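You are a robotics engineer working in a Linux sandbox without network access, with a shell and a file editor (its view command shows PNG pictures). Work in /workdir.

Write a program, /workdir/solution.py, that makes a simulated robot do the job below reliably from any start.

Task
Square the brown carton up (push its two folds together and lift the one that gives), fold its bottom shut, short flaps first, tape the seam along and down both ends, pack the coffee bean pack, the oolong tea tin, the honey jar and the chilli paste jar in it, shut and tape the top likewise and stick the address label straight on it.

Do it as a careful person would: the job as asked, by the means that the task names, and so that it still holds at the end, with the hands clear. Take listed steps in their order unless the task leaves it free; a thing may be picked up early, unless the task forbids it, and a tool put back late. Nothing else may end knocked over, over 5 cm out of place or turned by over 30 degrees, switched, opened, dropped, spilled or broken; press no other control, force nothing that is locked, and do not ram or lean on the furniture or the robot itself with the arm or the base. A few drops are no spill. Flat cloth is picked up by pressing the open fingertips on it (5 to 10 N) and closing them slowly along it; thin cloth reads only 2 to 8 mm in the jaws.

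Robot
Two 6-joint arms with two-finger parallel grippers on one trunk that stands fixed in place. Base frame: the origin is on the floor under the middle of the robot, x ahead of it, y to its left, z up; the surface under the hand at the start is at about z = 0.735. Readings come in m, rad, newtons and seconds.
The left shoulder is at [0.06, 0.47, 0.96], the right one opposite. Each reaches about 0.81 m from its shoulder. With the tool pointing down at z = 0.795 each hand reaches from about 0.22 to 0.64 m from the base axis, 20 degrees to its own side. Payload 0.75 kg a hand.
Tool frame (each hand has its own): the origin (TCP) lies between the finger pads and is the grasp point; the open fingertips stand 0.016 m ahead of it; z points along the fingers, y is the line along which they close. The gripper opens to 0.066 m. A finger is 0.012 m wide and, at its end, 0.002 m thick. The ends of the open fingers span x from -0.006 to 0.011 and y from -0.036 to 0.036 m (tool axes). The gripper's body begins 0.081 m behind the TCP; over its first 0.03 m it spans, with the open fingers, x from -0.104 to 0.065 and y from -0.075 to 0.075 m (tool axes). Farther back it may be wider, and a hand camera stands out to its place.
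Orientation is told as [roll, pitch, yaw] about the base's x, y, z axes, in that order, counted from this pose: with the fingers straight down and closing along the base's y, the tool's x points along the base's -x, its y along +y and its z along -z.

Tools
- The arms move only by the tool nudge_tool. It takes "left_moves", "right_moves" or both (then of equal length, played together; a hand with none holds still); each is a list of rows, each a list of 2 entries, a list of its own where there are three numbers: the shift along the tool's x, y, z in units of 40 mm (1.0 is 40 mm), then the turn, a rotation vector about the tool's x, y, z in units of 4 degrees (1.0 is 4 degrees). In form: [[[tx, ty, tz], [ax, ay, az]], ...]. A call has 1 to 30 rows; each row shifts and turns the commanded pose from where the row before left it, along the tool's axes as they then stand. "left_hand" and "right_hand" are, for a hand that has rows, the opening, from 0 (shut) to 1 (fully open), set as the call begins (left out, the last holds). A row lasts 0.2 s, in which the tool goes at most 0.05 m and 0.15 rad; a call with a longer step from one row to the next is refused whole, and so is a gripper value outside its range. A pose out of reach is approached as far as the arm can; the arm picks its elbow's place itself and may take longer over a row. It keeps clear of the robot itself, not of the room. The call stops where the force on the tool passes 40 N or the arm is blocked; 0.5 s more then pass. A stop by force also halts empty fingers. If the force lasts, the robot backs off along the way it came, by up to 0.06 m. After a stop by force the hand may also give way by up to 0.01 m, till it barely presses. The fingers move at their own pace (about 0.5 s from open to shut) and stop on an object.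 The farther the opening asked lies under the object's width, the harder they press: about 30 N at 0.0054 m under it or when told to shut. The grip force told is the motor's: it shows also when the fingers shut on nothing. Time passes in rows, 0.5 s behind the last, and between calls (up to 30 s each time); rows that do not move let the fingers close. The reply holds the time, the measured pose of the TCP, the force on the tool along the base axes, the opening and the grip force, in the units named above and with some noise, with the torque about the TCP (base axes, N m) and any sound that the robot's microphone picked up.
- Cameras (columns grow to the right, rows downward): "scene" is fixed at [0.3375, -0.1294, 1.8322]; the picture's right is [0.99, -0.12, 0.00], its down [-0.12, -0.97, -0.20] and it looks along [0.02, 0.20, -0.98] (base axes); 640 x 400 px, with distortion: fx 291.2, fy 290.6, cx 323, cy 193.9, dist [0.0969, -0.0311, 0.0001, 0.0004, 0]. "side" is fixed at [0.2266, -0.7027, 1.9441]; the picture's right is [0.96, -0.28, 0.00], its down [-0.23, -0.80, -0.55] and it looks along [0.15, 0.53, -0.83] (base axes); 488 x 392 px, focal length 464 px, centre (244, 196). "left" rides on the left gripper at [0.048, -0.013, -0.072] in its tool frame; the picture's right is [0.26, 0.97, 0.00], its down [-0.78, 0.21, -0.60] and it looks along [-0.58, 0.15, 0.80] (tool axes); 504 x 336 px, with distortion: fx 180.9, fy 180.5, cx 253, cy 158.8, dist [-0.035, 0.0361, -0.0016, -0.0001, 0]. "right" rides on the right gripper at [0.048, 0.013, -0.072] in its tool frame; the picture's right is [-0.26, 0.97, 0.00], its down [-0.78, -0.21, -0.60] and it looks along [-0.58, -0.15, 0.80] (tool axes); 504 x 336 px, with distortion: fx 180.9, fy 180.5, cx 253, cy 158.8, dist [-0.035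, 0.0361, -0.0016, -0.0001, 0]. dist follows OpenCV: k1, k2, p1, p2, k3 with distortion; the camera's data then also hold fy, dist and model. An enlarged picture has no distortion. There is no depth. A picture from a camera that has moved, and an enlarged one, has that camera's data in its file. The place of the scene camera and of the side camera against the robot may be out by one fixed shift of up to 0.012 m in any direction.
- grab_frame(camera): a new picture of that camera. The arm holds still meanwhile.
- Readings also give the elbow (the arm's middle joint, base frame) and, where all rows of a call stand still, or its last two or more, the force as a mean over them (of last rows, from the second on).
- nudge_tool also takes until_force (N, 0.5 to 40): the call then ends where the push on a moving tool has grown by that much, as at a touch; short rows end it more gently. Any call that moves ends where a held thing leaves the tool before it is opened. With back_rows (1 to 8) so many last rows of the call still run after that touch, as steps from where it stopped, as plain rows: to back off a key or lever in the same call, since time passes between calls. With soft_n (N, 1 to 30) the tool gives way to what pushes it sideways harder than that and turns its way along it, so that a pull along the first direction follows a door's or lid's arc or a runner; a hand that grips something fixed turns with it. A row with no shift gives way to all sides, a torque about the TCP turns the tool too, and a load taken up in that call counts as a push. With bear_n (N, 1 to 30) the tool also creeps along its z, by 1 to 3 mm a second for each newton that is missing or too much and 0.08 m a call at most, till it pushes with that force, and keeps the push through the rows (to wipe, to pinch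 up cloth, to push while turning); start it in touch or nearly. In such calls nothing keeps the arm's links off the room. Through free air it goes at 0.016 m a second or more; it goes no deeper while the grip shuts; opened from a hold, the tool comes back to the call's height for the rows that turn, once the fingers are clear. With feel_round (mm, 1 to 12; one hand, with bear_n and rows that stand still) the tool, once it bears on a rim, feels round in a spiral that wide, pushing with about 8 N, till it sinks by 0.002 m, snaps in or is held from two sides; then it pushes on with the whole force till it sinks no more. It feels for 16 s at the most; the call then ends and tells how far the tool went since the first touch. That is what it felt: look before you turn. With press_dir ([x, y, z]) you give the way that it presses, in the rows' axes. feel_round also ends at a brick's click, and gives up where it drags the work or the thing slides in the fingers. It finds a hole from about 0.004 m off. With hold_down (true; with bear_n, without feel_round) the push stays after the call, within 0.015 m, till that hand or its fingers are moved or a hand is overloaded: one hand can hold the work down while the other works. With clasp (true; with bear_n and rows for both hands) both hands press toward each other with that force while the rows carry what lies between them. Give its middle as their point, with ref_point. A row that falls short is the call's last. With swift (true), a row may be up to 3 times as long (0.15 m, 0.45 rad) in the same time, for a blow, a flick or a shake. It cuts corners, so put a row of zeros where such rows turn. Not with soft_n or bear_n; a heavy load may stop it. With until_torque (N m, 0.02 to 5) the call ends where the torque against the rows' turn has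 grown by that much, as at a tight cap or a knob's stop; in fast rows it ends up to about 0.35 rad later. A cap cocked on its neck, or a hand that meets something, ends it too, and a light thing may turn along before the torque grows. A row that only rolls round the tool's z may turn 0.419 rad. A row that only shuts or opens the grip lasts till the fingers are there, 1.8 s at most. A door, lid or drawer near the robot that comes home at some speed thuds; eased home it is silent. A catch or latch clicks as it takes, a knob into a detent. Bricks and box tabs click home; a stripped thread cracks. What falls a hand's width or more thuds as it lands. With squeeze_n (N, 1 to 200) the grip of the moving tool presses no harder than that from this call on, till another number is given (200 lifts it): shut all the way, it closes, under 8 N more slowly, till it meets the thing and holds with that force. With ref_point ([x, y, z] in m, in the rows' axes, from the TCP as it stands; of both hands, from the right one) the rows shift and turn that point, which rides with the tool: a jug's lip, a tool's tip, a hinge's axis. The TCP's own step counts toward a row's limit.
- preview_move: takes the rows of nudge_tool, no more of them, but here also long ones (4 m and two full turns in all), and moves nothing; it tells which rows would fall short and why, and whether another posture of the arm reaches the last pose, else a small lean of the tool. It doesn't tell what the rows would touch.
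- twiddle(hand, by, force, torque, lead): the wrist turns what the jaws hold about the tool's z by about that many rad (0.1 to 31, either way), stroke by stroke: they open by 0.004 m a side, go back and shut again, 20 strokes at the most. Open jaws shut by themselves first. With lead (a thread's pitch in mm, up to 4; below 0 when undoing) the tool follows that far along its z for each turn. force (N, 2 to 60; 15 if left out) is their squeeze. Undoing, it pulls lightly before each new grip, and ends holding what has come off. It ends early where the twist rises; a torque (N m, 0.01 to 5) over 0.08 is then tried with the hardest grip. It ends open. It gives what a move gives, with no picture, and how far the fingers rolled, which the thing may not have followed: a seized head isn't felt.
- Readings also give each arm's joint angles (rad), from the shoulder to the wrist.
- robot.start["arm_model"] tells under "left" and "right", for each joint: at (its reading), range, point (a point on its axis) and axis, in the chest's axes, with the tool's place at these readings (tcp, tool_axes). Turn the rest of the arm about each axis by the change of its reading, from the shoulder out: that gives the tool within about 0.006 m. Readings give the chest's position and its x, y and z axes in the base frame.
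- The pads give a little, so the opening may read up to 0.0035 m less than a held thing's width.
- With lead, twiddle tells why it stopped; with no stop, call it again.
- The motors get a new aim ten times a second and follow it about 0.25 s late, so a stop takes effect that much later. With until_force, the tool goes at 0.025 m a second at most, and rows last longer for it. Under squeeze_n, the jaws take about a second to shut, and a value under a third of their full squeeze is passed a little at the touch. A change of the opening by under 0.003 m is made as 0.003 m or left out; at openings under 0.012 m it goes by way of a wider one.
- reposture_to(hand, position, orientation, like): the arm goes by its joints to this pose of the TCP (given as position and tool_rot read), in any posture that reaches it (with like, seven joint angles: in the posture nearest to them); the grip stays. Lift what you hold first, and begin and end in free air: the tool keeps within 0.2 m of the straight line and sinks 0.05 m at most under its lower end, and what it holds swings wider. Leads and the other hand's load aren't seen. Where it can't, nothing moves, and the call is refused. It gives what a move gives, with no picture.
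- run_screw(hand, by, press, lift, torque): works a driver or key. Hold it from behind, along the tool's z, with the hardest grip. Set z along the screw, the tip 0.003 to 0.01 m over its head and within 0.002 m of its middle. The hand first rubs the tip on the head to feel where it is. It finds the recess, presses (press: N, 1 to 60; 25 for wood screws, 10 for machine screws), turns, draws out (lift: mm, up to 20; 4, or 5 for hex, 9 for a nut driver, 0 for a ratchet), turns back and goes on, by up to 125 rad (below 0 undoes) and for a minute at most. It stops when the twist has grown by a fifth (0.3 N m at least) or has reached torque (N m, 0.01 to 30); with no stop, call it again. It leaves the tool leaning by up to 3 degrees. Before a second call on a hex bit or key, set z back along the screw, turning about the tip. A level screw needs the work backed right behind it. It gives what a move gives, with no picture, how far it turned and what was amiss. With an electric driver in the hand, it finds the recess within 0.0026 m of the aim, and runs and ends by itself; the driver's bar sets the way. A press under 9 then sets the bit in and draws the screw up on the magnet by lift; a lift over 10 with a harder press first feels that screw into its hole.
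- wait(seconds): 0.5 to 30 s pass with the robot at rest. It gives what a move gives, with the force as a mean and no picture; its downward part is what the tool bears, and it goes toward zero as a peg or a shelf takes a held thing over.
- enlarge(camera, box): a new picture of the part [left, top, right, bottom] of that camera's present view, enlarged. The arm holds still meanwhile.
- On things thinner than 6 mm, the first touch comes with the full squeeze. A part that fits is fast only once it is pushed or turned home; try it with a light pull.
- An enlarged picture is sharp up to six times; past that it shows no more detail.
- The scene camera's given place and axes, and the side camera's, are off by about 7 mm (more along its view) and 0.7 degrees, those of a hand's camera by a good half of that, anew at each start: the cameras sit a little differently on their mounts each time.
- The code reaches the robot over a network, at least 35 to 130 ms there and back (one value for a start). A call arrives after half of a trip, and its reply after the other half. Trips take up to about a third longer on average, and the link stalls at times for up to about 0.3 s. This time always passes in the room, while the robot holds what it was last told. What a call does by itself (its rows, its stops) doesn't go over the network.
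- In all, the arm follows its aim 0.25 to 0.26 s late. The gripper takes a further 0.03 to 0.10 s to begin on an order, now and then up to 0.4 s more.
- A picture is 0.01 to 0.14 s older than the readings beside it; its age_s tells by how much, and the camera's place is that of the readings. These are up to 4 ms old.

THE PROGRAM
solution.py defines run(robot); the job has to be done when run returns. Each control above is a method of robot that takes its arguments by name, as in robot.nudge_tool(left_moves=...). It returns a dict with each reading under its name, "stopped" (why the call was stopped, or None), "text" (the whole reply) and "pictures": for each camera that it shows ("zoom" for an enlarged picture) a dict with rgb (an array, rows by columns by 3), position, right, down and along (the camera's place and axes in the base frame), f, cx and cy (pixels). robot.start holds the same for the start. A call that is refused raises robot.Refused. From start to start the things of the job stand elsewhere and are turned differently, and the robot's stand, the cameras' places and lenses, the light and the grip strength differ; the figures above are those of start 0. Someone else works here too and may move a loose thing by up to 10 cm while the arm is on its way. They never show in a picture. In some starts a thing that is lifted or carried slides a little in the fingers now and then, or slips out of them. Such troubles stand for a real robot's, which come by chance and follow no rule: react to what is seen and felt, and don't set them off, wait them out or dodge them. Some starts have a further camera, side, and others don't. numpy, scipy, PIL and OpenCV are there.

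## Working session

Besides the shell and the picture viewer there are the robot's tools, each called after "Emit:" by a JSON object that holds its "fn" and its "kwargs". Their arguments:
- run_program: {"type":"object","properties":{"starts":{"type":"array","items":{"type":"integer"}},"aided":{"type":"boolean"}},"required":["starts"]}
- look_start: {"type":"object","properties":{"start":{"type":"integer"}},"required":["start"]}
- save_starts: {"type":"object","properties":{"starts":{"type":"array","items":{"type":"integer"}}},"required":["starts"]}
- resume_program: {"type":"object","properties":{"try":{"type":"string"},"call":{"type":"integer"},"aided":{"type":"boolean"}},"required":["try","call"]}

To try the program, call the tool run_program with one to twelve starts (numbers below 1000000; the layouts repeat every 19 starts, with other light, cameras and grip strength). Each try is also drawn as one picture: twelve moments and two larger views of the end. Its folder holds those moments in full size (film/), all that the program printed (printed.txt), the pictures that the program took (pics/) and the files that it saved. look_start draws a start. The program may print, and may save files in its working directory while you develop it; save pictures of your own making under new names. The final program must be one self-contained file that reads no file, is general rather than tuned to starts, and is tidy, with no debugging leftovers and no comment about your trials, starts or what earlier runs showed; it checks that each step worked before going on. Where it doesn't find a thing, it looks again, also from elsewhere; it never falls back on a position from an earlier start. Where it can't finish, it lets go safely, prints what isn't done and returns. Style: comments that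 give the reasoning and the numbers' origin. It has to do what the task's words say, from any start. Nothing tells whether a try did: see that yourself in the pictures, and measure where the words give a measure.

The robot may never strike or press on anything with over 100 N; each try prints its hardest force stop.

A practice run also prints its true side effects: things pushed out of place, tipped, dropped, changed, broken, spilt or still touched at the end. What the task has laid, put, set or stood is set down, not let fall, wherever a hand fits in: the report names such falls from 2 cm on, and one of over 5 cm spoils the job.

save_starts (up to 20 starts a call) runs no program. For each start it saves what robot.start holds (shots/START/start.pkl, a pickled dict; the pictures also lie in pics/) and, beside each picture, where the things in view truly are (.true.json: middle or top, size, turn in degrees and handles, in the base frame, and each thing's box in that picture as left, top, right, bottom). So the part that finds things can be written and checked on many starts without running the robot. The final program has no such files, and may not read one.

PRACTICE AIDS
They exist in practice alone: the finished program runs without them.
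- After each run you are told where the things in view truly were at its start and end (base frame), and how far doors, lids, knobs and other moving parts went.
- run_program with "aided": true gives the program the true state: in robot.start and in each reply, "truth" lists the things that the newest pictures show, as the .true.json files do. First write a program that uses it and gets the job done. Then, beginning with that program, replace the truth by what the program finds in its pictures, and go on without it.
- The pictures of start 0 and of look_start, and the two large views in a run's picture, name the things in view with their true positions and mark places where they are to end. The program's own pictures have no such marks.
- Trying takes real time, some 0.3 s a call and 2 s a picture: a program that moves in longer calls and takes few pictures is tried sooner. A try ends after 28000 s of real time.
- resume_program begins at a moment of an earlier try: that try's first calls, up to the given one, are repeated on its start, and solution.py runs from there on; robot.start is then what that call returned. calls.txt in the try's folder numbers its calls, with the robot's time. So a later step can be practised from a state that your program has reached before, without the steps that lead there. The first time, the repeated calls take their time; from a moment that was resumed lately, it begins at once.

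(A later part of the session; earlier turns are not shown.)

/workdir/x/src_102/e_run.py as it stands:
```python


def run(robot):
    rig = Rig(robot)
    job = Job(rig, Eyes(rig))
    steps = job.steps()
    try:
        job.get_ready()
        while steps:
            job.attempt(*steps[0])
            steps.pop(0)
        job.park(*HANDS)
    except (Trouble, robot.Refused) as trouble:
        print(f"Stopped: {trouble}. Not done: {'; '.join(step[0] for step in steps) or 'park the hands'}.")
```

```bash
cd /workdir && sed -n 560,808p src/d_steps.py; cat src/e_run.py
```

```text
        """If someone has moved the gun, its place is the new one, but up to 35 mm back toward the old, where there was room."""
        distance = apart(gun, self.gun_home)[0]
        if self.gun_put_back and distance > 0.02:
            self.gun_home = between(gun, self.gun_home, min(0.035 / distance, 1))
        self.gun_put_back = False

    def gun_is_home(self):
        if not self.gun_put_back:
            distance, angle = apart(self.look("gun"), self.gun_home)
            self.gun_put_back = distance < 0.02 and angle < 15 * DEG
        return self.gun_put_back

    def drag_gun(self):
        """Slides the gun to its place by the end of its handle."""
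        rig = self.rig

        def routes_of(gun, along):
            here, there = (compose(pose, (vec(along, *GUN_GRASP[0][1:]), GUN_GRASP[1])) for pose in (gun, self.gun_home))
            return {"right": [shifted(here, Z * 0.07), here, there, shifted(there, Z * 0.07)]}

        self.note_gun(self.look("gun"))
        _, _, routes = self.begin("gun", (-0.11, -0.13, -0.15, -0.17), routes_of, "slide the tape gun", 0.036)
        self.play(routes, 1, 2, step=0.012)
        rig.take(["right"], 0.022)
        self.play(routes, 2, 3, step=0.006, turn=0.05)
        rig.settle("right", rounds=2)
        rig.release(0.036)
        self.eyes.enter("gun", self.gun_home)
        self.play(routes, 3)

    def take_gun(self):
        rig = self.rig

        def routes_of(gun, _):
            arc = [self.gun_on_its_nose(gun, GUN_GRASP[0], angle * DEG) for angle in (0, 12, 24)]
            return {"right": [shifted(arc[0], Z * 0.07), *arc, shifted(arc[-1], Z * 0.075)]}

        if rig.best([0], partial(routes_of, self.look("gun")), ("gun",), 0.036)[0] < 0:
            self.drag_gun()
        gun, _, routes = self.begin("gun", [0], routes_of, "take the tape gun", 0.036)
        self.note_gun(gun)
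        self.play(routes, 1, 2, step=0.012)
        rig.settle("right")
        rig.take(["right"], 0.022, 10)
        self.play(routes, 2, 4, step=0.01)
        rig.grip({"right": 0}, squeeze_n=200)
        self.play(routes, 4, step=0.012)
        self.feel_gun()
        rig.room.remove("gun")

    def feel_gun(self):
        self.rig.check_hold()
        self.grasp = self.eyes.gun_in_hand()
        self.rig.arms["right"].load = balls_at(invert(self.grasp), GUN_BALLS)

    def return_gun(self):
        rig = self.rig

        def way_down(tilt):
            droop = np.arctan2(self.grasp[1][0, 2], -self.grasp[1][2, 2])
            tilt = min(tilt * DEG, droop)
            arc = [self.gun_on_its_nose(self.gun_home, self.grasp[0], (droop - tilt) * t, tilt) for t in (1, 0.75, 0.5, 0.25, 0)]
            return {"right": [shifted(arc[0], Z * 0.045), *arc[:-1], shifted(arc[-1], Z * 0.006), shifted(arc[-1], -Z * 0.002)]}

        tilt, _ = rig.enter((24, 12, 0), way_down, "put the tape gun back", ("table",))
        rig.settle("right", rounds=3)
        self.feel_gun()
        self.play(way_down(tilt), 1, -1, step=0.01)
        self.play(way_down(tilt), -1, step=0.004)
        rig.release(0.036)
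        rig.arms["right"].load, self.grasp = NO_BALLS, None
        self.eyes.enter("gun", self.gun_home)
        rig.move({"right": shifted(rig.goal("right"), Z * 0.1)})

    def strip(self):
        rig, top = self.rig, self.look("carton")
        wall, pressed = -(LONG + CARD / 2 + ROLLER_RADIUS), ROLLER_RADIUS - 0.018

        def gun(s, z, lean):
            u = -Z * np.cos(lean * DEG) - Y * np.sin(lean * DEG)
            return compose(top, compose(posed(np.c_[u, np.cross(u, X), -X], ROLLER, vec(0, s, z + CARD)), self.grasp))

        def up_the_wall(lean, more=0.0):
            stops = (-0.035, 0.005), (-0.01, -0.035), (0.014 + more, -0.035), (0.014 + more, 0.003), (-0.007, 0)
            return [gun(wall + push, z, lean) for push, z in stops]

        def along_the_top(lean, more=0.0):
            stops = (-0.104, 0.035, 0), (-0.104, 0.022, 0), (-0.104, pressed - more, 0), (0.018, pressed - more, -5), (0, 0.04, -5), (-0.1, 0.1, -5)
            return [gun(s, z, lean + turn) for s, z, turn in stops]

        def choose(leans, route_of, roll):
            found = [(*rig.merit("right", route_of(lean), ("carton", "table", "left"), roll=roll), lean) for lean in leans]
            merit, track, lean = max(found, key=lambda one: min(one[0], 0.6))
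            P('   CHOICE tape', round(merit, 2), f'({lean})')  # DEV
            if merit < -0.4:
                raise Trouble("there is no room or reach to run the tape gun")
            return lean, track[0]

        def stroke(route_of, lean, speed, rips):
            """Presses the roller on and rolls it; harder, if the tape was not heard to run off that often."""
            for more in (0, 0.004):
                route = route_of(lean, more)
                rig.move({"right": route[1]}, step=0.012)
                rig.settle("right", rounds=3)
                rig.heard = ""
                rig.move({"right": route[2]}, step=0.005)
                rig.move({"right": route[3]}, step=speed)
                P('   RIPS', rig.heard.count("rip"), 'SNAP' * ("snap" in rig.heard), np.round(rig.miss("right") * 1000))  # DEV
                if DRY: rig.heard = "rip" * 4  # DEV
                laid = rig.heard.count("rip") >= rips and "snap" not in rig.heard
                self.eyes.note("rolled")  # DEV
                rig.move({"right": route[4:]}, step=0.011)
                self.feel_gun()
                if laid:
                    return
            raise Trouble("the tape does not run off the gun")

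        for _ in range(2):
            lean, start = choose((-56, -50, -62, -68), up_the_wall, 0)
            rig.travel("right", start)
            before = self.grasp
            self.feel_gun()
            if apart(before, self.grasp)[1] < 4 * DEG:
                break
        stroke(up_the_wall, lean, 0.005, 1)
        lean, start = choose((-5, 5, -15), along_the_top, rig.joints("right")[3])
        rig.swing("right", start, place(invert(self.grasp), ROLLER))
        self.feel_gun()
        stroke(along_the_top, lean, 0.006, 2)
        self.eyes.expect(upper=(90,) * 4, taped=True)
        rig.move({"left": shifted(rig.goal("left"), Z * 0.09 + Y * 0.03)}, step=0.015)
        self.busy = ()

    # ------------------------------------------------------ moving the carton

    def push(self, plan, opening=0):
        """Two fingertips on the walls slide and turn the carton. plan(top) gives the touches, each (wall's normal,
        place along it), the angle and the shift."""
        def routes_of(_, option):
            dip, rolls = option
            top, half = self.eyes.carton.lid()
            touches, angle, shift = plan(top)
            touches = sorted(touches, key=lambda t: -(rot_z(angle / 2) @ top[1] @ (t[0] * half + t[1]))[1])

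            def tips(t, gap, up):
                axes = rot_z(angle * t) @ top[1]
                swivel = heading(axes[:, 0]) / DEG if opening else 0
                return {hand: posed(aimed(swivel - 90 * side, dip, roll), POINT, top[0] + shift * t + Z * up + axes @ (
                            along + out * (half + gap + 0.005 + 0.007 * abs((axes @ out)[0]))))
                        for (hand, side), roll, (out, along) in zip(SIDE.items(), rolls, touches)}

            stops = [(0, 0.012, 0.04), (0, 0.012, -0.018)] + [(t, 0, -0.018) for t in np.linspace(0, 1, 9)]
            return by_hand([tips(*stop) for stop in stops + [(1, 0.012, -0.018), (1, 0.015, 0.04)]])

        top, _, routes = self.begin("carton", [(dip, rolls) for dip in (55, 45, 36, 28) for rolls in ROLLS], routes_of, "move the carton", opening)
        self.play(routes, 1, 3, step=0.015)
        self.play(routes, 3, step=0.012)
        lid = self.eyes.carton.lid()[0]
        _, angle, shift = plan(lid)
        self.eyes.expect(top=(lid[0] + shift + rot_z(angle) @ (top[0] - lid[0]), rot_z(angle) @ top[1]))

    def turn(self, out, yaw, to):
        """Turns the carton to the heading `yaw`, by pushing on two walls like a spanner."""
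        def plan(top):
            angle = wrap(yaw - heading(top[1][:, 0]))
            along = np.cross(Z, out) * np.sign(angle) * (0.06 if out[0] else 0.045)
            return [(out, along), (-out, -along)], angle, (to[0] - top[0]) * (X + Y)

        self.push(plan)

    def turn_round(self):
        """Turns the carton by half a turn, in two strokes. Its frame is then turned back, as it looks the same."""
        to = self.work_place(True)
        if abs(heading(self.look("carton")[1][:, 0])) < 70 * DEG:
            self.turn(X, 100 * DEG, to)
        elif abs(heading(self.eyes.carton.top[1][:, 0])) < 150 * DEG:
            self.turn(Y, np.pi, to)
        if abs(heading(self.look("carton")[1][:, 0])) > 150 * DEG:
            at, axes = self.eyes.carton.top
            self.eyes.carton = self.eyes.carton._replace(top=(at, axes @ rot_z(np.pi)))
            self.turns += 1

    def shove(self, taping=False):
        to = self.work_place(taping)

        def off(top):
            return (to[0] - top[0]) * (X + Y), -heading(top[1][:, 0])

        for _ in range(4):
            shift, askew = off(self.look("carton"))
            out = -np.sign(shift[0]) * X
            if abs(askew) > 25 * DEG:
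                self.turn(Y, 0, to)
            elif abs(shift[1]) > 0.015 or abs(askew) > 6 * DEG:
                self.push(lambda top: ([(Y, 0 * X), (-Y, 0 * X)], off(top)[1], off(top)[0] * Y), MAX_OPENING)
            elif abs(shift[0]) > 0.015:
                self.push(lambda top: ([(out, Y * 0.08), (out, -Y * 0.08)], off(top)[1], off(top)[0] * X))
            else:
                return

    def lay_down(self):
        """Takes the carton, which stands on its top flaps, by its end walls and lays it down, those flaps to the robot."""
        rig, at = self.rig, vec(0.47, self.work_place()[0][1], 0)
        pivot = vec(-0.058, 0, -0.026)
        edge = vec(WIDE + CARD / 2, 0, -2 * HALF_HIGH - FLAP)

        def routes_of(top, roll):
            start, end = place(top, edge) * vec(1, 1, 0), vec(at[0] - HALF_HIGH - FLAP, at[1], 0)

            def hands(angle, gap, up):
                t = min(angle / 55, 1)
                axes = rot_z(heading(top[1][:, 0]) * (1 - t))
                middle = start + (end - start) * t + Z * (TABLE + up) + axes @ rot_y(angle * DEG) @ (pivot - edge)
                return {hand: tip_at((middle, axes), axes_zx(-Y * side - Z * np.tan(6 * DEG), rot_y((angle + roll) * DEG) @ X),
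                                     Y * side * (LONG + CARD / 2 + 0.001 + gap)) for hand, side in SIDE.items()}

            stops = [(0, 0.025, 0.03), (0, 0.008, 0), (0, -0.009, 0)] + [(a, -0.009, 0.006) for a in (5, 15, 25, 35, 45, 55)]
            stops += [(a, -0.009, 0.002) for a in (65, 75, 85)] + [(90, -0.009, -0.002), (90, 0.012, 0), (90, 0.02, 0.08)]
            return by_hand([hands(*stop) for stop in stops])

        _, _, routes = self.begin("carton", (0, 30, 45, -30), routes_of, "lay the carton down", 0)
        self.play(routes, 1, 2, step=0.015)
        rig.settle(*HANDS, rounds=2)
        self.play(routes, 2, 3, step=0.005)
        self.play(routes, 3, 9, step=0.008, turn=0.06)
        self.eyes.note("55")  # DEV
        self.play(routes, 9, 13, step=0.008, turn=0.06)
        self.play(routes, 13)
        self.eyes.expect(**lying_at((vec(at[0], at[1] + LONG, TABLE), np.eye(3)), 0), upper=(0,) * 4, lower=(90,) * 4, taped=False)

    @staticmethod
    def pinches(top, lean, across, rolls, back=0.0, angles=0, twist=0):
        """Both hands at the short flaps; the fingers lean toward -x of the carton and the flaps are turned by the angles."""
        z = -Z * np.cos(lean * DEG) - X * np.sin(lean * DEG)
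        return {hand: compose(compose(top, (Y * side * LONG, rot_z(twist * DEG))), shifted(
                    with_flap(Y * side, angle, (vec(across, side * LONG, 0.046) - z * back, axes_zy(z, roll * Y))), -Y * side * LONG))
                for (hand, side), roll, angle in zip(SIDE.items(), rolls, np.broadcast_to(angles, 2))}

    def stand_up(self, height):
        """Pinches the short flaps of the lying carton and stands it up, those flaps on top at `height`."""
        rig = self.rig

        def upright(top, x):
            return vec(x, np.clip(self.work_place()[0][1], top[0][1] - 0.05, top[0][1] + 0.05), height), np.eye(3)

        def routes_of(top, option):
            lean, x, spread = option
            end = upright(top, x)



def run(robot):
    rig = Rig(robot)
    job = Job(rig, Eyes(rig))
    steps = job.steps()
    try:
        while steps:
            job.attempt(*steps[0])
            steps.pop(0)
    except Exception as trouble:        # whatever has gone wrong, the hands are still to be freed
        print(f"Stopped: {trouble}. Not done: {'; '.join(step[0] for step in steps)}.")
    for _ in range(3):
        try:
            return job.let_go()
        except (Trouble, robot.Refused) as trouble:
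            print(f"While trying to take the hands away: {trouble}")
```

```bash
cd /workdir && cat src/b_rig.py
```

```text
# -------------------------------------------------------------------- motion

# The soft joints come to rest short of their command: by their friction, against the way they last moved, and by
# their sag. Both are added to the command beforehand. The figures are command minus reading in free moves; at the
# shoulder they grow with the lever (m) on which the arm's weight hangs.
FRICTION = vec(0.15, 0.5, 0.4, 0.1, 0.2, 0.1) * DEG
SAG = vec(0, 0, 0.2, 0, 0, 0) * DEG
FRICTION_PER_LEVER = vec(0, 1.4, 0, 0, 0, 0) * DEG
SAG_PER_LEVER = vec(0, 2.2, 0, 0, 0, 0) * DEG
STIFFNESS = vec(170, 140, 240, 52, 140, 13)     # N m/rad: the motors' torque over command minus reading
MAX_OPENING = 0.066
POINT = vec(0, 0, TIP)

# For planning, a hand is a set of balls [x, y, z, radius] in tool axes, after the task's figures and the hand cameras'
# pictures: one finger (counted from its pad), then the rail, the two camera housings, the motor and the wrist.
FINGER_BALLS = np.array([[0, 0.002, 0.012, 0.005], [0, 0.004, 0, 0.008], [0, 0.009, -0.02, 0.014],
                         [0, 0.014, -0.045, 0.02], [0, 0.016, -0.065, 0.022]])
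HAND_BALLS = np.array([[0, y, -0.088, 0.026] for y in (-0.054, -0.018, 0.018, 0.054)] + [
    [0.05, 0, -0.08, 0.022], [-0.045, 0, -0.115, 0.025], [-0.082, 0, -0.125, 0.032],
    [0, 0, -0.125, 0.04], [0, 0, -0.165, 0.036], [0, 0, -0.2, 0.04]])
NO_BALLS = np.zeros((0, 4))


def hand_balls(opening):
    finger = FINGER_BALLS + vec(0, opening / 2, 0, 0)
    return np.r_[finger, finger * vec(1, -1, 1, 1), HAND_BALLS]


def balls_at(pose, balls):
    return np.c_[pose[0] + balls[:, :3] @ pose[1].T, balls[:, 3]]


def ball_gap(a, b):
    return float((np.linalg.norm(a[:, None, :3] - b[None, :, :3], axis=2) - a[:, None, 3] - b[None, :, 3]).min())


class Room:
    """The things to keep clear of, by name. Each is a list of boxes: (pose, half sizes, radius of the upright edges)."""

    def __init__(self):
        self.things = {}
        self.put("table", BASE, (vec(0.6, 0, TABLE - 0.2), vec(0.8, 1.5, 0.2)))
        self.put("platform", BASE, (vec(-0.08, 0, 0.8), vec(0.258, 0.7, 0.088)))      # the plate that bears the arms
        self.put("mast", BASE, (vec(-0.2, 0, 1.2), vec(0.1, 0.2, 0.5)))

    def put(self, name, pose, *boxes):
        """Each box is (centre, half sizes) or (centre, half sizes, radius) in the frame of the pose."""
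        self.things[name] = [((place(pose, centre), pose[1]), half, sum(radius)) for centre, half, *radius in boxes]

    def remove(self, *names):
        for name in names:
            self.things.pop(name, None)

    def gaps(self, balls, skip=()):
        """For balls of any array shape: the distance of each from the nearest thing."""
        out = np.inf
        for name, boxes in self.things.items():
            for (centre, axes), half, radius in boxes if name not in skip else ():
                d = np.abs((balls[..., :3] - centre) @ axes) - half + vec(radius, radius, 0)
                beside = np.linalg.norm(np.maximum(d[..., :2], 0), axis=-1) + np.minimum(d[..., :2].max(-1), 0) - radius
                inside = np.minimum(np.maximum(beside, d[..., 2]), 0)
                out = np.minimum(out, np.hypot(np.maximum(beside, 0), np.maximum(d[..., 2], 0)) + inside)
        return out - balls[..., 3]

    def corners(self, *names):
        return [placed(pose, block(0, half)) for name in names for pose, half, _ in self.things.get(name, ())]


class Arm:
    """What is known of one arm. True joint angles are the readings plus `offset`."""

    def __init__(self, hand, reading):
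        self.hand = hand
        self.offset = np.zeros(6)
        self.base = np.zeros(3)         # by how much the shoulder stands off its given place
        self.trim = np.zeros((6, 2))    # for each joint: the bias and the friction that it shows beyond the figures
        self.doubt = np.tile(np.diag([0.4 * DEG, 0.15 * DEG]) ** 2, (6, 1, 1))     # and their covariance
        self.load = NO_BALLS            # what the hand carries
        self.restart(reading)

    def restart(self, reading):
        """At the start and after a stop the robot's commanded pose is the measured one."""
        self.goal = reading             # the joint readings that are aimed at
        self.command = forward(self.hand, reading)      # copy of the robot's commanded pose, from which its rows count
        self.way = np.zeros(6)          # -1..1 for each joint: the side of its friction that it leans on
        self.doubt[:, 0, 0] += (0.3 * DEG) ** 2

    def aim(self, q):
        """Makes q the goal and returns the pose to command for it."""
        self.way = np.clip(self.way + np.clip((q - self.goal) / (0.06 * DEG), -1, 1), -1, 1)
        self.doubt[:, 0, 0] += (0.07 * DEG) ** 2 * np.abs(q - self.goal).max() / DEG / 3
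        self.goal = q
        elbow, wrist, (tcp, _) = links(self.hand, q)
        lever = (0.5 * elbow + 0.5 * wrist + 0.25 * tcp - 1.25 * SHOULDER[self.hand]) @ rot_z(SIGN[self.hand] * q[0])[:, 0]
        friction = FRICTION + FRICTION_PER_LEVER * lever + self.trim[:, 1]
        return forward(self.hand, q + friction * self.way - SAG - SAG_PER_LEVER * lever + self.trim[:, 0])

    def learn(self, reading, before):
        """A Kalman step on the trim, from the joints that were sliding in a free move or fell short of their goal."""
        for j, miss in enumerate(np.clip(self.goal - reading, -1.5 * DEG, 1.5 * DEG)):
            way = self.way[j]
            if abs(way) == 1 and (miss * way > 0 or (reading[j] - before[j]) * way > 0.2 * DEG):
                seen = self.doubt[j] @ vec(1, way)
                gain = seen / (seen @ vec(1, way) + (0.12 * DEG) ** 2)
                self.trim[j] += gain * miss
                self.doubt[j] += np.diag([(0.08 * DEG) ** 2, 0]) - np.outer(gain, seen)

    def tool(self, q):
        """The true pose of the tool at the joint readings q."""
        return shifted(forward(self.hand, q + self.offset), self.base)

    def postures(self, pose):
        return [q - self.offset for q in postures(self.hand, shifted(pose, -self.base))]

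    def solve(self, pose, near):
        """Joint readings for a true pose, in the posture nearest to `near`; None if there is none."""
        return min(self.postures(pose), key=lambda q: np.abs(q - near).sum(), default=None)

    def track(self, poses, start):
        """Joint readings along closely spaced poses; None where the arm cannot follow them without a jump."""
        out = []
        for pose in poses:
            q = self.solve(pose, start)
            if q is None or slack(q) < 0.04 or np.abs(q - start).max() > 0.7:
                return None
            out.append(q)
            start = q
        return out

    @staticmethod
    def sweep(start, end):
        """Closely spaced joint readings from start to end, each joint turning its own way.

        Rows tell only the tool's pose, which does not fix the forearm's roll while the wrist is straight. So that roll
        waits there, the hand's roll standing in for it, and the straight wrist itself is stepped over in one row."""
        track = np.linspace(start, end, 400)
        share = np.cumsum(np.clip(np.abs(track[:, 4]) - 0.1, 0.001, 0.4))
        late = start[3] + (end[3] - start[3]) * (share - share[0]) / (share[-1] - share[0]) - track[:, 3]
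        track += np.outer(late, vec(0, 0, 0, 1, 0, -1))
        kept = [start]
        for q in track[np.abs(track[:, 4]) > 0.045]:
            if np.abs(q - kept[-1]).max() > 0.085 or abs(q[4]) < 0.05 < abs(kept[-1][4]) or q[4] * kept[-1][4] < 0:
                kept.append(q)
        return np.array(kept[1:] + [end])

    def balls(self, q, opening):
        """Hand, load and forearm at the joint readings q."""
        elbow, wrist, tool = links(self.hand, q + self.offset)
        forearm = [[*(wrist + (elbow - wrist) * t), 0.04] for t in (0.2, 0.4, 0.6, 0.8, 1.0)]
        return np.r_[balls_at(tool, np.r_[hand_balls(opening), self.load]), forearm] + [*self.base, 0]


class Rig:
    """Moves both arms in true coordinates and keeps the newest readings."""

    def __init__(self, robot):
        self.robot = robot
        self.room = Room()
        self.reading = robot.start
        self.arms = {hand: Arm(hand, self.joints(hand)) for hand in HANDS}
        self.before = {hand: self.joints(hand) for hand in HANDS}      # the joints before the last call
        self.trail = []                 # while something is held: the goals of the hands that hold it, since the grasp
        self.held = 0.0                 # and its width
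        self.heard = ""                 # what the microphone has picked up

    def joints(self, hand):
        """The joint readings, made to agree with the TCP's position, which is read five times as finely."""
        q = np.delete(vec(*self.reading[hand + "_joint angles"]), 2)
        near = [p for p in postures(hand, (vec(*self.reading[hand + "_position"]), forward(hand, q)[1]))
                if np.abs(p - q).max() < 2 * DEG]
        return near[0] if near else q

    def pose(self, hand):
        """Where the tool truly is."""
        return self.arms[hand].tool(self.joints(hand))

    def goal(self, hand):
        """Where the tool was last sent."""
        return self.arms[hand].tool(self.arms[hand].goal)

    def width(self, hand):
        return self.reading[hand + "_width"]

    def force(self, hand):
        return vec(*self.reading[hand + "_ft_force"])

    def send(self, commands, opening=None, **options):
        """Plays commanded poses as rows, 30 to a call. Returns False if the robot stopped or fell short."""
        commands = self.sample(commands, 0.048, 0.145, {hand: self.arms[hand].command for hand in commands})
        count = len(next(iter(commands.values())))
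        for first in range(0, count, 30):
            call = dict(options)
            for hand, poses in commands.items():
                arm, rows = self.arms[hand], []
                for pose in poses[first:first + 30]:
                    shift, turn = compose(invert(arm.command), pose)
                    rows.append([(shift / 0.04).tolist(), (rotvec(turn) / (4 * DEG)).tolist()])
                    arm.command = pose
                call[hand + "_moves"] = rows
                if opening and hand in opening:
                    call[hand + "_hand"] = float(np.clip(opening[hand] / MAX_OPENING, 0, 1))
            self.before.update({hand: self.joints(hand) for hand in commands})
            self.reading = self.robot.nudge_tool(**call)
            log_move(self, commands)  # DEV
            self.heard += " ".join(line for line in self.reading["text"].splitlines() if line.startswith("heard"))
            if self.reading["stopped"] or "out of reach" in self.reading["text"]:
                for hand in commands:
                    self.arms[hand].restart(self.joints(hand))
                if "left the tool" in str(self.reading["stopped"]):
                    raise Slip("a thing has slipped out of the fingers")
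                return False
        return True

    def follow(self, tracks, opening=None, **options):
        """Plays tracks of joint readings."""
        if self.trail and set(self.trail[0]) <= set(tracks):
            self.trail += [dict(zip(self.trail[0], goals)) for goals in zip(*(tracks[hand] for hand in self.trail[0]))]
        return self.send({hand: [self.arms[hand].aim(q) for q in track] for hand, track in tracks.items()},
                         opening, **options)

    def sample(self, routes, step, turn, starts=None):
        """Cuts routes (lists of poses, equally long for both hands) into steps that the hands take together."""
        out = {hand: [starts[hand] if starts else self.goal(hand)] for hand in routes}
        for i in range(len(next(iter(routes.values())))):
            legs = {hand: (out[hand][-1], route[i]) for hand, route in routes.items()}
            n = int(np.ceil(max(max(norm(b[0] - a[0]) / step, norm(rotvec(a[1].T @ b[1])) / turn, 0.5)
                                for a, b in legs.values())))
            for hand, (a, b) in legs.items():
                out[hand] += [between(a, b, (k + 1) / n) for k in range(n)]
        return {hand: poses[1:] for hand, poses in out.items()}

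    def plan(self, hand, route, roll=None):
        """The track of joint readings along a route, or None. Of two wrist postures with slack, the nearer is taken.

        With `roll`, the track has to begin with the forearm's roll within a good quarter turn of that."""
        arm = self.arms[hand]
        poses = route[:1] + self.sample({hand: route[1:]}, 0.03, 0.15, {hand: route[0]})[hand]
        tracks = [arm.track(poses, q) for q in arm.postures(route[0]) if roll is None or abs(q[3] - roll) < 1.75]
        return max((t for t in tracks if t), default=None,
                   key=lambda t: min(0.3, *map(slack, t)) - 0.02 * np.abs(t[0] - arm.goal).sum())

    def move(self, routes, step=0.025, turn=0.11, opening=None, **options):
        """Takes one or both tools in straight lines through the given poses; step and turn are per 0.2 s row."""
        routes = {hand: route if isinstance(route, list) else [route] for hand, route in routes.items()}
        tracks = {}
        for hand, poses in self.sample(routes, step, turn).items():
            tracks[hand] = self.arms[hand].track(poses, self.arms[hand].goal)
            if tracks[hand] is None:
                raise Trouble(f"the {hand} arm cannot reach along the way it needs")
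        if not self.follow(tracks, opening, **options):
            raise Stop("a hand has met something")

    def swivel(self, shifts):
        """Makes small level shifts with the first joint alone: the tools slide sideways too, but keep their height."""
        tracks = {}
        for hand, shift in shifts.items():
            per_radian = SIGN[hand] * np.cross(Z, self.goal(hand)[0] - SHOULDER[hand]) @ unit(shift)
            tracks[hand] = [self.arms[hand].goal + np.eye(6)[0] * t * norm(shift) / per_radian for t in (0.25, 0.5, 0.75, 1)]
        return self.follow(tracks)

    def pressing(self, hand, pose, force):
        """The pose to aim at so that the fingertips, which are held at `pose`, push with that force."""
        q = self.arms[hand].solve(pose, self.arms[hand].goal)
        if q is None:
            return pose
        tips = np.array([place(forward(hand, q + change), POINT) for change in np.eye(7, 6) * 1e-4])
        levers = (tips[:6] - tips[6]) / 1e-4
        return shifted(pose, levers @ force / STIFFNESS @ levers)

    def miss(self, hand, point=POINT):
        """From where that point of the tool was sent to where it is."""
        return place(self.pose(hand), point) - place(self.goal(hand), point)

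    def settle(self, *hands, point=POINT, within=0.0015, rounds=4):
        """In free air: learns from what is left between goal and reading, and works it off at that point of the tool.

        A hand that still misses by 4 mm leans on something. What it has learnt is then dropped, and False returned."""
        trims = {hand: self.arms[hand].trim.copy() for hand in hands}
        for left in range(rounds, -1, -1):
            tracks = {}
            for hand in hands:
                arm, q = self.arms[hand], self.joints(hand)
                arm.learn(q, self.before[hand])
                self.before[hand] = q
                if left and (np.abs(self.miss(hand, point)) > within).any():
                    miss = arm.goal - q
                    arm.way = np.where(np.abs(miss) > 0.07 * DEG, np.sign(miss), 0.5 * arm.way)
                    tracks[hand] = [arm.goal] * 2
            if not tracks or not self.follow(tracks):
                break
            hands = tuple(tracks)
        held = [hand for hand in trims if norm(self.miss(hand, point)) > 0.004]
        for hand in held:
            self.arms[hand].trim = trims[hand]
        return not held

    def grip(self, opening, rows=3, **options):
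        """Sets the openings (m) while the arms stand still."""
        return self.send({hand: [self.arms[hand].command] * rows for hand in opening}, opening, **options)

    def take(self, hands, width, squeeze=200):
        """Shuts hands on a thing of that width. The pads give by 3.5 mm; shut on nothing, they read 0."""
        self.grip({hand: 0 for hand in hands}, 3 if squeeze == 200 else 6, squeeze_n=squeeze)
        self.trail, self.held = [{hand: self.arms[hand].goal for hand in hands}], width
        self.check_hold()

    def holds(self, hand):
        return max(self.held - 0.006, min(self.held, 0.001)) <= self.width(hand) < self.held + 0.005

    def check_hold(self):
        if not all(map(self.holds, self.trail[0])):
            raise Slip("the fingers do not hold what they should")

    def release(self, opening):
        hands, self.trail = self.trail[0], []
        self.grip({hand: opening for hand in hands}, squeeze_n=200)

    def retrace(self):
        """Takes what is held back the way it came, to where it was picked up."""
        trail, hands = self.trail, self.trail[0]
        here = np.argmin([sum(np.abs(goals[hand] - self.arms[hand].goal).sum() for hand in hands) for goals in trail])
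        self.follow({hand: [goals[hand] for goals in trail[here::-1]] for hand in hands})

    def swing(self, hand, q, point=None):
        """Goes evenly by the joints to the joint readings q: unlike a straight move, this can pass the straight wrist.

        With a `point` of the tool, the first three joints bend the way so that this point goes in a flat arc."""
        arm = self.arms[hand]
        for _ in range(3):
            track = list(arm.sweep(arm.goal, q))
            if point is not None:
                line = np.linspace(place(arm.tool(arm.goal), point), place(arm.tool(q), point), len(track) + 1)[1:]
                for p, target, t in zip(track, line, np.linspace(0, np.pi, len(track) + 1)[1:]):
                    target = target + Z * 0.025 * np.sin(t)
                    p[:3] = least_squares(lambda x: place(arm.tool(np.r_[x, p[3:]]), point) - target, p[:3]).x
            if self.joints(hand)[4] * q[4] < 0:
                # Rows tell only the tool's pose, not which way the wrist is to bend. A short move by the joints does.
                before = [p for p in track if p[4] * q[4] < 0 and abs(p[4]) > 0.12]
                across, *track = [p for p in track if p[4] * q[4] > 0 and abs(p[4]) > 0.12] + [q, q]
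                if before and not self.follow({hand: before}) and self.reading["stopped"]:
                    break
                self.reposture(hand, across)
            if self.follow({hand: track}) and np.abs(self.joints(hand) - q).max() < 0.3:
                return
            if self.reading["stopped"]:
                break
            arm.goal = self.joints(hand)
        raise Stop(f"the {hand} arm does not get into the posture it needs")

    def reposture(self, hand, q):
        arm = self.arms[hand]
        pose = arm.aim(q)
        try:
            self.reading = self.robot.reposture_to(
                hand=hand, position=pose[0].tolist(), like=np.insert(q, 2, 0.0).tolist(),
                orientation=Rotation.from_matrix(pose[1] @ DOWN).as_euler("xyz").tolist())
        except self.robot.Refused:
            P("   !! REFUSED reposture", hand, q, self.joints(hand), sys.exc_info()[1])  # DEV
            return
        log_move(self, [hand], 'reposture' if np.abs(self.joints(hand) - q).max() > .15 else None)  # DEV
        arm.command = pose
        if self.reading["stopped"]:
            arm.restart(self.joints(hand))
            raise Stop(f"the {hand} arm has met something")

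    # ------------------------------------------------------------ planning

    def gaps(self, hand, track, skip=(), opening=None):
        """For each posture of a track: how far the arm is from the room's things and, unless skipped, the other arm."""
        opening = self.width(hand) if opening is None else opening
        balls = np.array([self.arms[hand].balls(q, opening) for q in track])
        gaps = self.room.gaps(balls, skip).min(axis=1)
        other = other_hand(hand)
        if other not in skip:
            there = self.arms[other].balls(self.arms[other].goal, self.width(other))
            gaps = np.minimum(gaps, [ball_gap(b, there) for b in balls])
        return gaps

    def arm_balls(self, hand, q=None):
        """Balls that cover a whole arm and its load in a picture."""
        arm = self.arms[hand]
        q = self.joints(hand) if q is None else q
        elbow, wrist, _ = links(hand, q + arm.offset)
        limbs = np.r_[np.linspace(wrist, elbow, 9), np.linspace(elbow, SHOULDER[hand], 9)]
        return np.r_[arm.balls(q, self.width(hand)), np.c_[limbs, [0.045] * 18]] + vec(0, 0, 0, 0.006)

    def withdraw(self, hand):
        """Draws a hand straight out from among the things, till it has 25 mm of room, by the way with the most room."""
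        arm, pose = self.arms[hand], self.goal(hand)
        if self.gaps(hand, [arm.goal])[0] > 0.025:
            return
        back, out = -pose[1][:, 2], Y * SIDE[hand]
        best = -np.inf, None
        for way, rows in product((Z, back, Z + back, Z + out, Z + back + out, Z - X), (2, 4, 6, 8)):
            track = arm.track([shifted(pose, unit(way) * 0.016 * (row + 1)) for row in range(rows)], arm.goal)
            if track:
                lack = np.minimum(self.gaps(hand, track) - 0.03, 0)
                best = max(best, (lack.sum() + 8 * lack[-1] - 0.0005 * rows, track), key=lambda pair: pair[0])
        if best[1]:
            self.follow({hand: best[1]})

    def merit(self, hand, route, skip=(), opening=None, roll=None):
        """(merit, track) of a route. 1 is 0.22 rad of slack and 12 mm of room or more; under 0 it does not work."""
        track = self.plan(hand, route, roll)
        if track is None:
            return -9.0, None
        return min(min(map(slack, track)) / 0.22, self.gaps(hand, track, skip, opening).min() / 0.012, 1.0), track

    def best(self, options, routes_of, skip=(), opening=None, enough=1.0):
        """(merit, choice) of the first option whose routes ({hand: poses}) are good enough, else of the best one.

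        The choice is the option with its routes and tracks; None if even the best comes over 5 mm into a thing."""
        best = -0.4, None
        for option in options:
            routes, tracks, worst = routes_of(option), {}, 1.0
            for hand, route in routes.items():
                if worst > best[0]:
                    merit, tracks[hand] = self.merit(hand, route, tuple(skip) + tuple(routes), opening)
                    worst = min(worst, merit)
            if worst > best[0]:
                best = worst, (option, routes, tracks)
            if worst >= enough:
                break
        return best

    def choose(self, options, routes_of, what, skip=(), opening=None):
        best = self.best(options, routes_of, skip, opening)
        log_choice(what, best)  # DEV
        if best[1] is None:
            raise Trouble(f"there is no room or reach to {what}")
        return best[1]

    def travel(self, hand, q, skip=()):
        """Takes a hand through free air to the joint readings q: straight if it can, else by the joints and round."""
        arm = self.arms[hand]
        start, end = self.goal(hand), arm.tool(q)
        ends = self.gaps(hand, [arm.goal, q], skip)

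        def margin(track):
            # 30 mm of room are wanted, less near an end that has less itself.
            at = np.array([arm.tool(p)[0] for p in track])
            wanted = np.minimum(0.03, np.minimum(ends[0] + 0.3 * np.linalg.norm(at - start[0], axis=1),
                                                 ends[1] + 0.3 * np.linalg.norm(at - end[0], axis=1)))
            return (self.gaps(hand, track, skip) - wanted).min()

        line = arm.track(self.sample({hand: [end]}, 0.035, 0.12)[hand], arm.goal)
        if line and np.abs(line[-1] - q).max() < 0.01 and min(map(slack, line)) > min(0.2, slack(q), slack(arm.goal)) - 0.02 \
                and margin(line) > -0.004:
            if self.follow({hand: line}):
                return
            if self.reading["stopped"]:
                raise Stop(f"the {hand} arm has met something")
        best = -0.02, None
        for stops in self.detours(hand, q):
            legs = zip([arm.goal] + stops, stops)
            value = margin([p for a, b in legs for p in arm.sweep(a, b)])
            if value > best[0]:
                best = value, stops
            if value > -0.004:
                break
        if best[1] is None:
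            raise Trouble(f"the {hand} arm finds no free way")
        for stop in best[1]:
            self.swing(hand, stop)

    def detours(self, hand, q):
        """Lists of stops that end at q, the short ones first: none, then over the start, over the end and over both."""
        arm = self.arms[hand]

        def over(p):
            pose = arm.tool(p)
            home = unit((SHOULDER[hand] - pose[0]) * vec(1, 1, 0))
            found = [arm.solve(shifted(pose, Z * up + home * back), p)
                     for up, back in ((0.08, 0), (0.08, 0.08), (0.16, 0.05), (0.16, 0.15), (0.25, 0.05), (0.25, 0.15), (0.04, 0.2))]
            return [f for f in found if f is not None and slack(f) > 0.04]

        first, last = over(arm.goal), over(q)
        ways = [[q]] + [[p, q] for p in first + last] + [[a, b, q] for a in first for b in last]
        return sorted(ways, key=lambda way: len(way) + np.abs(np.diff([arm.goal] + way, axis=0))[:, :3].sum())

    def enter(self, options, routes_of, what, skip=(), opening=None):
        """Chooses among routes and takes the hands to their first poses; returns the option and its routes."""
        option, routes, tracks = self.choose(options, routes_of, what, skip, opening)
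        for hand in routes:
            self.withdraw(hand)
        if opening is not None and any(abs(self.width(hand) - opening) > 0.004 for hand in routes):
            self.grip({hand: opening for hand in routes}, rows=1)
        for hand, track in tracks.items():
            self.travel(hand, track[0])
        return option, routes
```

```bash
cd /workdir && ./S 105 label 40 43 47 51 49 2>&1 | cut -c1-260 | head -120
```

```text
== 43
STEP label
 SEEN label 0.91 [0.433 -0.408 0.81 ] 0 moved [-0. -0. 0.] err [-0.4 0.8 0.4] 
 > #823 label up: [0.409 0.018 0.838] yaw 0.2 tilt 0 skew -1 up [90 90 90 90] low [90 90 90 90] label [0.418, -0.413, 0.875] -99.5 52 [0.825, 0.924] [-2 -2 2] [
 CARTON #827 [0.3] [0.41 0.017 0.838] yaw 0.2 tilt 0 skew -1 up [90 90 90 90] low [90 90 90 90] err [1 -1 0 0 0 0 0 0]
 CHOICE lay the label on 0.63 (42, 1, -20)
 SEEN label 0.08 [0.461 -0.421 0.81 ] -85 moved [28. -13. 0.] err [82.6 -408.6 13. ] !!
 > #836 label laid: [0.409 0.018 0.838] yaw 0.2 tilt 0 skew -1 up [90 90 90 90] low [90 90 90 90] label [0.3864, 0.0182, 0.856] -8.5 10 [0.839, 0.873] [-2 -2 4]
 > #846 label free: [0.409 0.018 0.838] yaw 0.3 tilt 0 skew -1 up [90 90 90 90] low [90 90 90 90] label [0.3844, 0.0132, 0.84] -8.5 0 [0.839, 0.841] [0 1 2] [0 
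 CARTON #848 [0.25] [0.41 0.017 0.838] yaw 0.2 tilt 0 skew -0 up [90 90 90 90] low [90 90 90 90] err [1 -1 0 1 0 0 0 0]
 LABEL 0.38 [6.3 -2.4 -9.4]
STEP smooth
 > #861 end: ? [-3 4 1] [-2 0 2] [0.0, 0.0]
DONE
== 47
STEP label
 SEEN label 0.98 [0.488 -0.458 0.81 ] 0 moved [-0. -0. 0.] err [-0.7 0.3 0. ] 
 > #762 label up: [0.407 0.015 0.838] yaw 2.1 tilt 0 skew 0 up [90 90 90 90] low [90 90 90 90] label [0.4751, -0.4552, 0.872] -97.0 52 [0.823, 0.921] [2 0 9] [-
 CARTON #766 [0.27] [0.406 0.016 0.838] yaw 1.7 tilt 0 skew -2 up [90 90 90 90] low [90 90 90 90] err [-1 1 0 -2 0 0 0 0]
 CHOICE lay the label on 0.88 (42, 1, -20)
 SEEN label 0.02 [0.348 -0.571 0.81 ] -21 moved [-140. -113. 0.] err [-26.7 -558.1 75.5] !!
 > #778 label laid: [0.407 0.015 0.838] yaw 2.0 tilt 0 skew 0 up [90 90 90 90] low [90 90 90 90] label [0.3838, 0.0178, 0.857] -6.0 11 [0.839, 0.875] [2 0 10] [
 > #787 label free: [0.406 0.014 0.838] yaw 1.9 tilt 0 skew 0 up [90 90 90 90] low [90 90 90 90] label [0.3808, 0.0118, 0.84] -7.0 0 [0.839, 0.841] [-2 -1 0] [-
 CARTON #790 [0.22] [0.406 0.013 0.838] yaw 1.9 tilt 0 skew -1 up [90 90 90 90] low [90 90 90 90] err [0 -1 0 -2 0 0 0 0]
 LABEL 0.36 [5.6 0. -9.5]
STEP smooth
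 > #803 end: ? [2 -4 1] [-2 1 0] [0.0, 0.0]
DONE
== 51
STEP label
 SEEN label 0.92 [0.393 -0.255 0.81 ] 0 moved [-0. -0. 0.] err [-0.4 2.4 0.2] 
 CHOICE take the label 0.78 (42, -1, -20)
 > #775 label up: [0.409 0.104 0.838] yaw -1.4 tilt 0 skew -1 up [90 90 90 90] low [90 90 90 90] label [0.3802, -0.2627, 0.874] -101.3 53 [0.826, 0.922] [2 -2 7
 CARTON #779 [0.28] [0.409 0.104 0.838] yaw -1.1 tilt 0 skew -1 up [90 90 90 90] low [90 90 90 90] err [-1 -1 0 0 0 0 0 0]
 CHOICE lay the label on 0.65 (42, -1, -20)
 SEEN label 0.16 [0.369 -0.076 0.81 ] 153 moved [-24. 180. 0.] err [-13.1 -148. 75.3] !!
 > #787 label laid: [0.409 0.104 0.838] yaw -1.4 tilt 0 skew -1 up [90 90 90 90] low [90 90 90 90] label [0.3904, 0.1033, 0.856] -12.3 8 [0.84, 0.872] [3 -2 9] 
 > #797 label free: [0.41 0.103 0.838] yaw -1.1 tilt 0 skew -1 up [90 90 90 90] low [90 90 90 90] label [0.3903, 0.0983, 0.84] -12.3 0 [0.84, 0.84] [1 1 0] [1 1
 CARTON #799 [0.2] [0.41 0.103 0.838] yaw -1.3 tilt 0 skew -2 up [90 90 90 90] low [90 90 90 90] err [0 0 0 -1 0 0 0 0]
 LABEL 0.4 [10.8 -3.2 -10.9]
STEP smooth
 > #814 end: ? [1 3 2] [3 1 -2] [0.0, 0.0]
DONE
== 49
STEP label
 SEEN label 0.97 [0.493 -0.453 0.81 ] 0 moved [-0. -0. 0.] err [-0.3 1.8 -0.2] 
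 > #756 label up: [0.411 0.018 0.838] yaw 1.7 tilt 0 skew 0 up [90 90 90 90] low [90 90 90 90] label [0.4797, -0.4579, 0.874] -98.7 52 [0.825, 0.923] [4 -2 9] [
 CARTON #760 [0.27] [0.412 0.017 0.838] yaw 2.0 tilt 0 skew 1 up [90 90 90 90] low [90 90 90 90] err [1 -1 0 1 0 0 0 0]
 SEEN label 0.02 [0.353 -0.566 0.81 ] -21 moved [-140. -113. 0.] err [-30.2 -551.1 75.2] !!
 > #768 label laid: [0.411 0.018 0.838] yaw 1.7 tilt 0 skew 0 up [90 90 90 90] low [90 90 90 90] label [0.3881, 0.0186, 0.857] -5.7 11 [0.839, 0.874] [4 -2 10] 
 > #777 label free: [0.411 0.018 0.838] yaw 1.7 tilt 0 skew 0 up [90 90 90 90] low [90 90 90 90] label [0.3852, 0.0116, 0.84] 2.3 0 [0.84, 0.841] [1 -2 -2] [-1 
 CARTON #779 [0.23] [0.411 0.019 0.838] yaw 1.7 tilt 0 skew 2 up [90 90 90 90] low [90 90 90 90] err [0 1 0 2 0 0 0 0]
 LABEL 0.24 [5.2 -4.2 -0.6]
STEP smooth
 > #790 end: ? [-2 -2 1] [1 2 0] [0.0, 0.0]
DONE
```

```bash
cd /workdir && ./S 105 label 40 41 56 2>&1 | cut -c1-330 | head -60; cat S
```

```text
== 41
STEP label
 SEEN label 0.98 [0.391 -0.459 0.81 ] 0 moved [-0. -0. 0.] err [-0.7 0.2 0.4] 
 > #876 label up: [0.409 0.016 0.838] yaw 1.0 tilt 0 skew -1 up [90 90 90 90] low [90 90 90 90] label [0.3799, -0.4596, 0.878] -81.4 51 [0.827, 0.929] [2 -1 10]
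 CARTON #880 [0.26] [0.409 0.016 0.838] yaw 0.8 tilt 0 skew 0 up [90 90 90 90] low [90 90 90 90] err [0 0 0 1 0 0 0 0]
 SEEN label 0.15 [0.316 -0.273 0.81 ] 120 moved [-75. 187. 0.] err [-67.7 -261.3 20.2] !!
 > #888 label laid: [0.409 0.016 0.838] yaw 0.9 tilt 0 skew -1 up [90 90 90 90] low [90 90 90 90] label [0.3703, 0.0175, 0.859] 9.6 22 [0.84, 0.879] [2 -1 12] [
 > #897 label free: [0.409 0.016 0.838] yaw 0.8 tilt 0 skew -1 up [90 90 90 90] low [90 90 90 90] label [0.3743, 0.0125, 0.841] 2.6 0 [0.84, 0.842] [-1 -2 -2] [
 CARTON #900 [0.19] [0.408 0.015 0.838] yaw 0.9 tilt 0 skew 0 up [90 90 90 90] low [90 90 90 90] err [-1 -1 0 1 0 0 0 0]
 LABEL 0.34 [-2.6 -2.1 3.1]
STEP smooth
 > #910 end: ? [-3 -1 0] [1 1 0] [0.0, 0.0]
DONE
== 56
STEP label
 SEEN label 0.88 [0.442 -0.309 0.81 ] 0 moved [-0. -0. 0.] err [-1. 1.5 0.5] 
 > #706 label up: [0.405 0.086 0.838] yaw 0.5 tilt 0 skew -1 up [90 90 90 90] low [90 90 90 90] label [0.4295, -0.3119, 0.874] -90.5 53 [0.83, 0.919] [2 1 5] [0
 CARTON #710 [0.27] [0.404 0.085 0.838] yaw 0.5 tilt 0 skew -1 up [90 90 90 90] low [90 90 90 90] err [-1 -1 0 0 0 0 0 0]
 SEEN label 0.15 [0.372 -0.127 0.81 ] -164 moved [-70. 182. 0.] err [-2.8 -182.2 -74.9] !!
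 > #720 label laid: [0.405 0.088 0.838] yaw 0.7 tilt 0 skew -1 up [90 90 90 90] low [90 90 90 90] label [0.3747, 0.0856, 0.853] -0.5 2 [0.839, 0.867] [2 0 7] [1
 > #729 label free: [0.405 0.088 0.838] yaw 1.0 tilt 0 skew -1 up [90 90 90 90] low [90 90 90 90] label [0.3746, 0.0806, 0.841] 0.5 0 [0.839, 0.842] [-1 0 0] [0
 CARTON #731 [0.21] [0.404 0.086 0.838] yaw 0.9 tilt 0 skew -1 up [90 90 90 90] low [90 90 90 90] err [-1 -2 0 0 0 0 0 0]
 LABEL 0.17 [-6.4 -4. -8. ]
 SEEN label 0.15 [0.234 -0.293 0.81 ] 6 moved [-208. 16. 0.] err [-140.6 -373.3 -84.9] !!
 SEEN WIDE label 0.16 [0.17 -0.492 0.81 ] 15 moved [-272. -183. 0.] err [-204.8 -572.5 -75.4] !!
 SEEN WIDE label 0.2 [0.339 -0.378 0.81 ] -2 moved [-103. -69. 0.] err [-35.8 -458.2 87.2] !!
 SEEN WIDE label 0.24 [0.647 -0.218 0.81 ] 99 moved [206. 90. 0.] err [272.9 -298.9 8.9] !!
 !! MISHAP label the label is not to be found
 > #742 mishap: [0.405 0.088 0.838] yaw 1.1 tilt 0 skew -1 up [90 90 90 90] low [90 90 90 90] [1 -1 0] [0 -1 0] [0.0, 0.012]
 CARTON #746 WIDE [0.23] [0.405 0.088 0.838] yaw 1.7 tilt 0 skew 0 up [90 90 90 90] low [90 90 90 90] no truth
 LABEL 0.22 [-6.4 -4. -8.9]
STEP smooth
 > #756 end: ? [1 -2 0] [2 -1 1] [0.0, 0.0]
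DONE
#!/bin/bash
# S RUN FROMSTEP N start... : condensed logs
r=$1; f=$2; n=$3; shift 3
for s in "$@"; do echo == $s; sed -n "/STEP $f/,\$p" runs/${r}_start$s/log.txt | grep -v "^CK\|CHOICE.* 1.0 \|LOOK${X:+\|$X}" | sed 's/up \[0 0 0 0\] low \[0 0 0 0\]//; s/low \[0 0 0 0\]//; s/array//g; s/  */ /g; s/\[ /[/g; s/(\[/[/g; s/\])/]/g' | cut -c1-${C:-160} | head -$n; done
```

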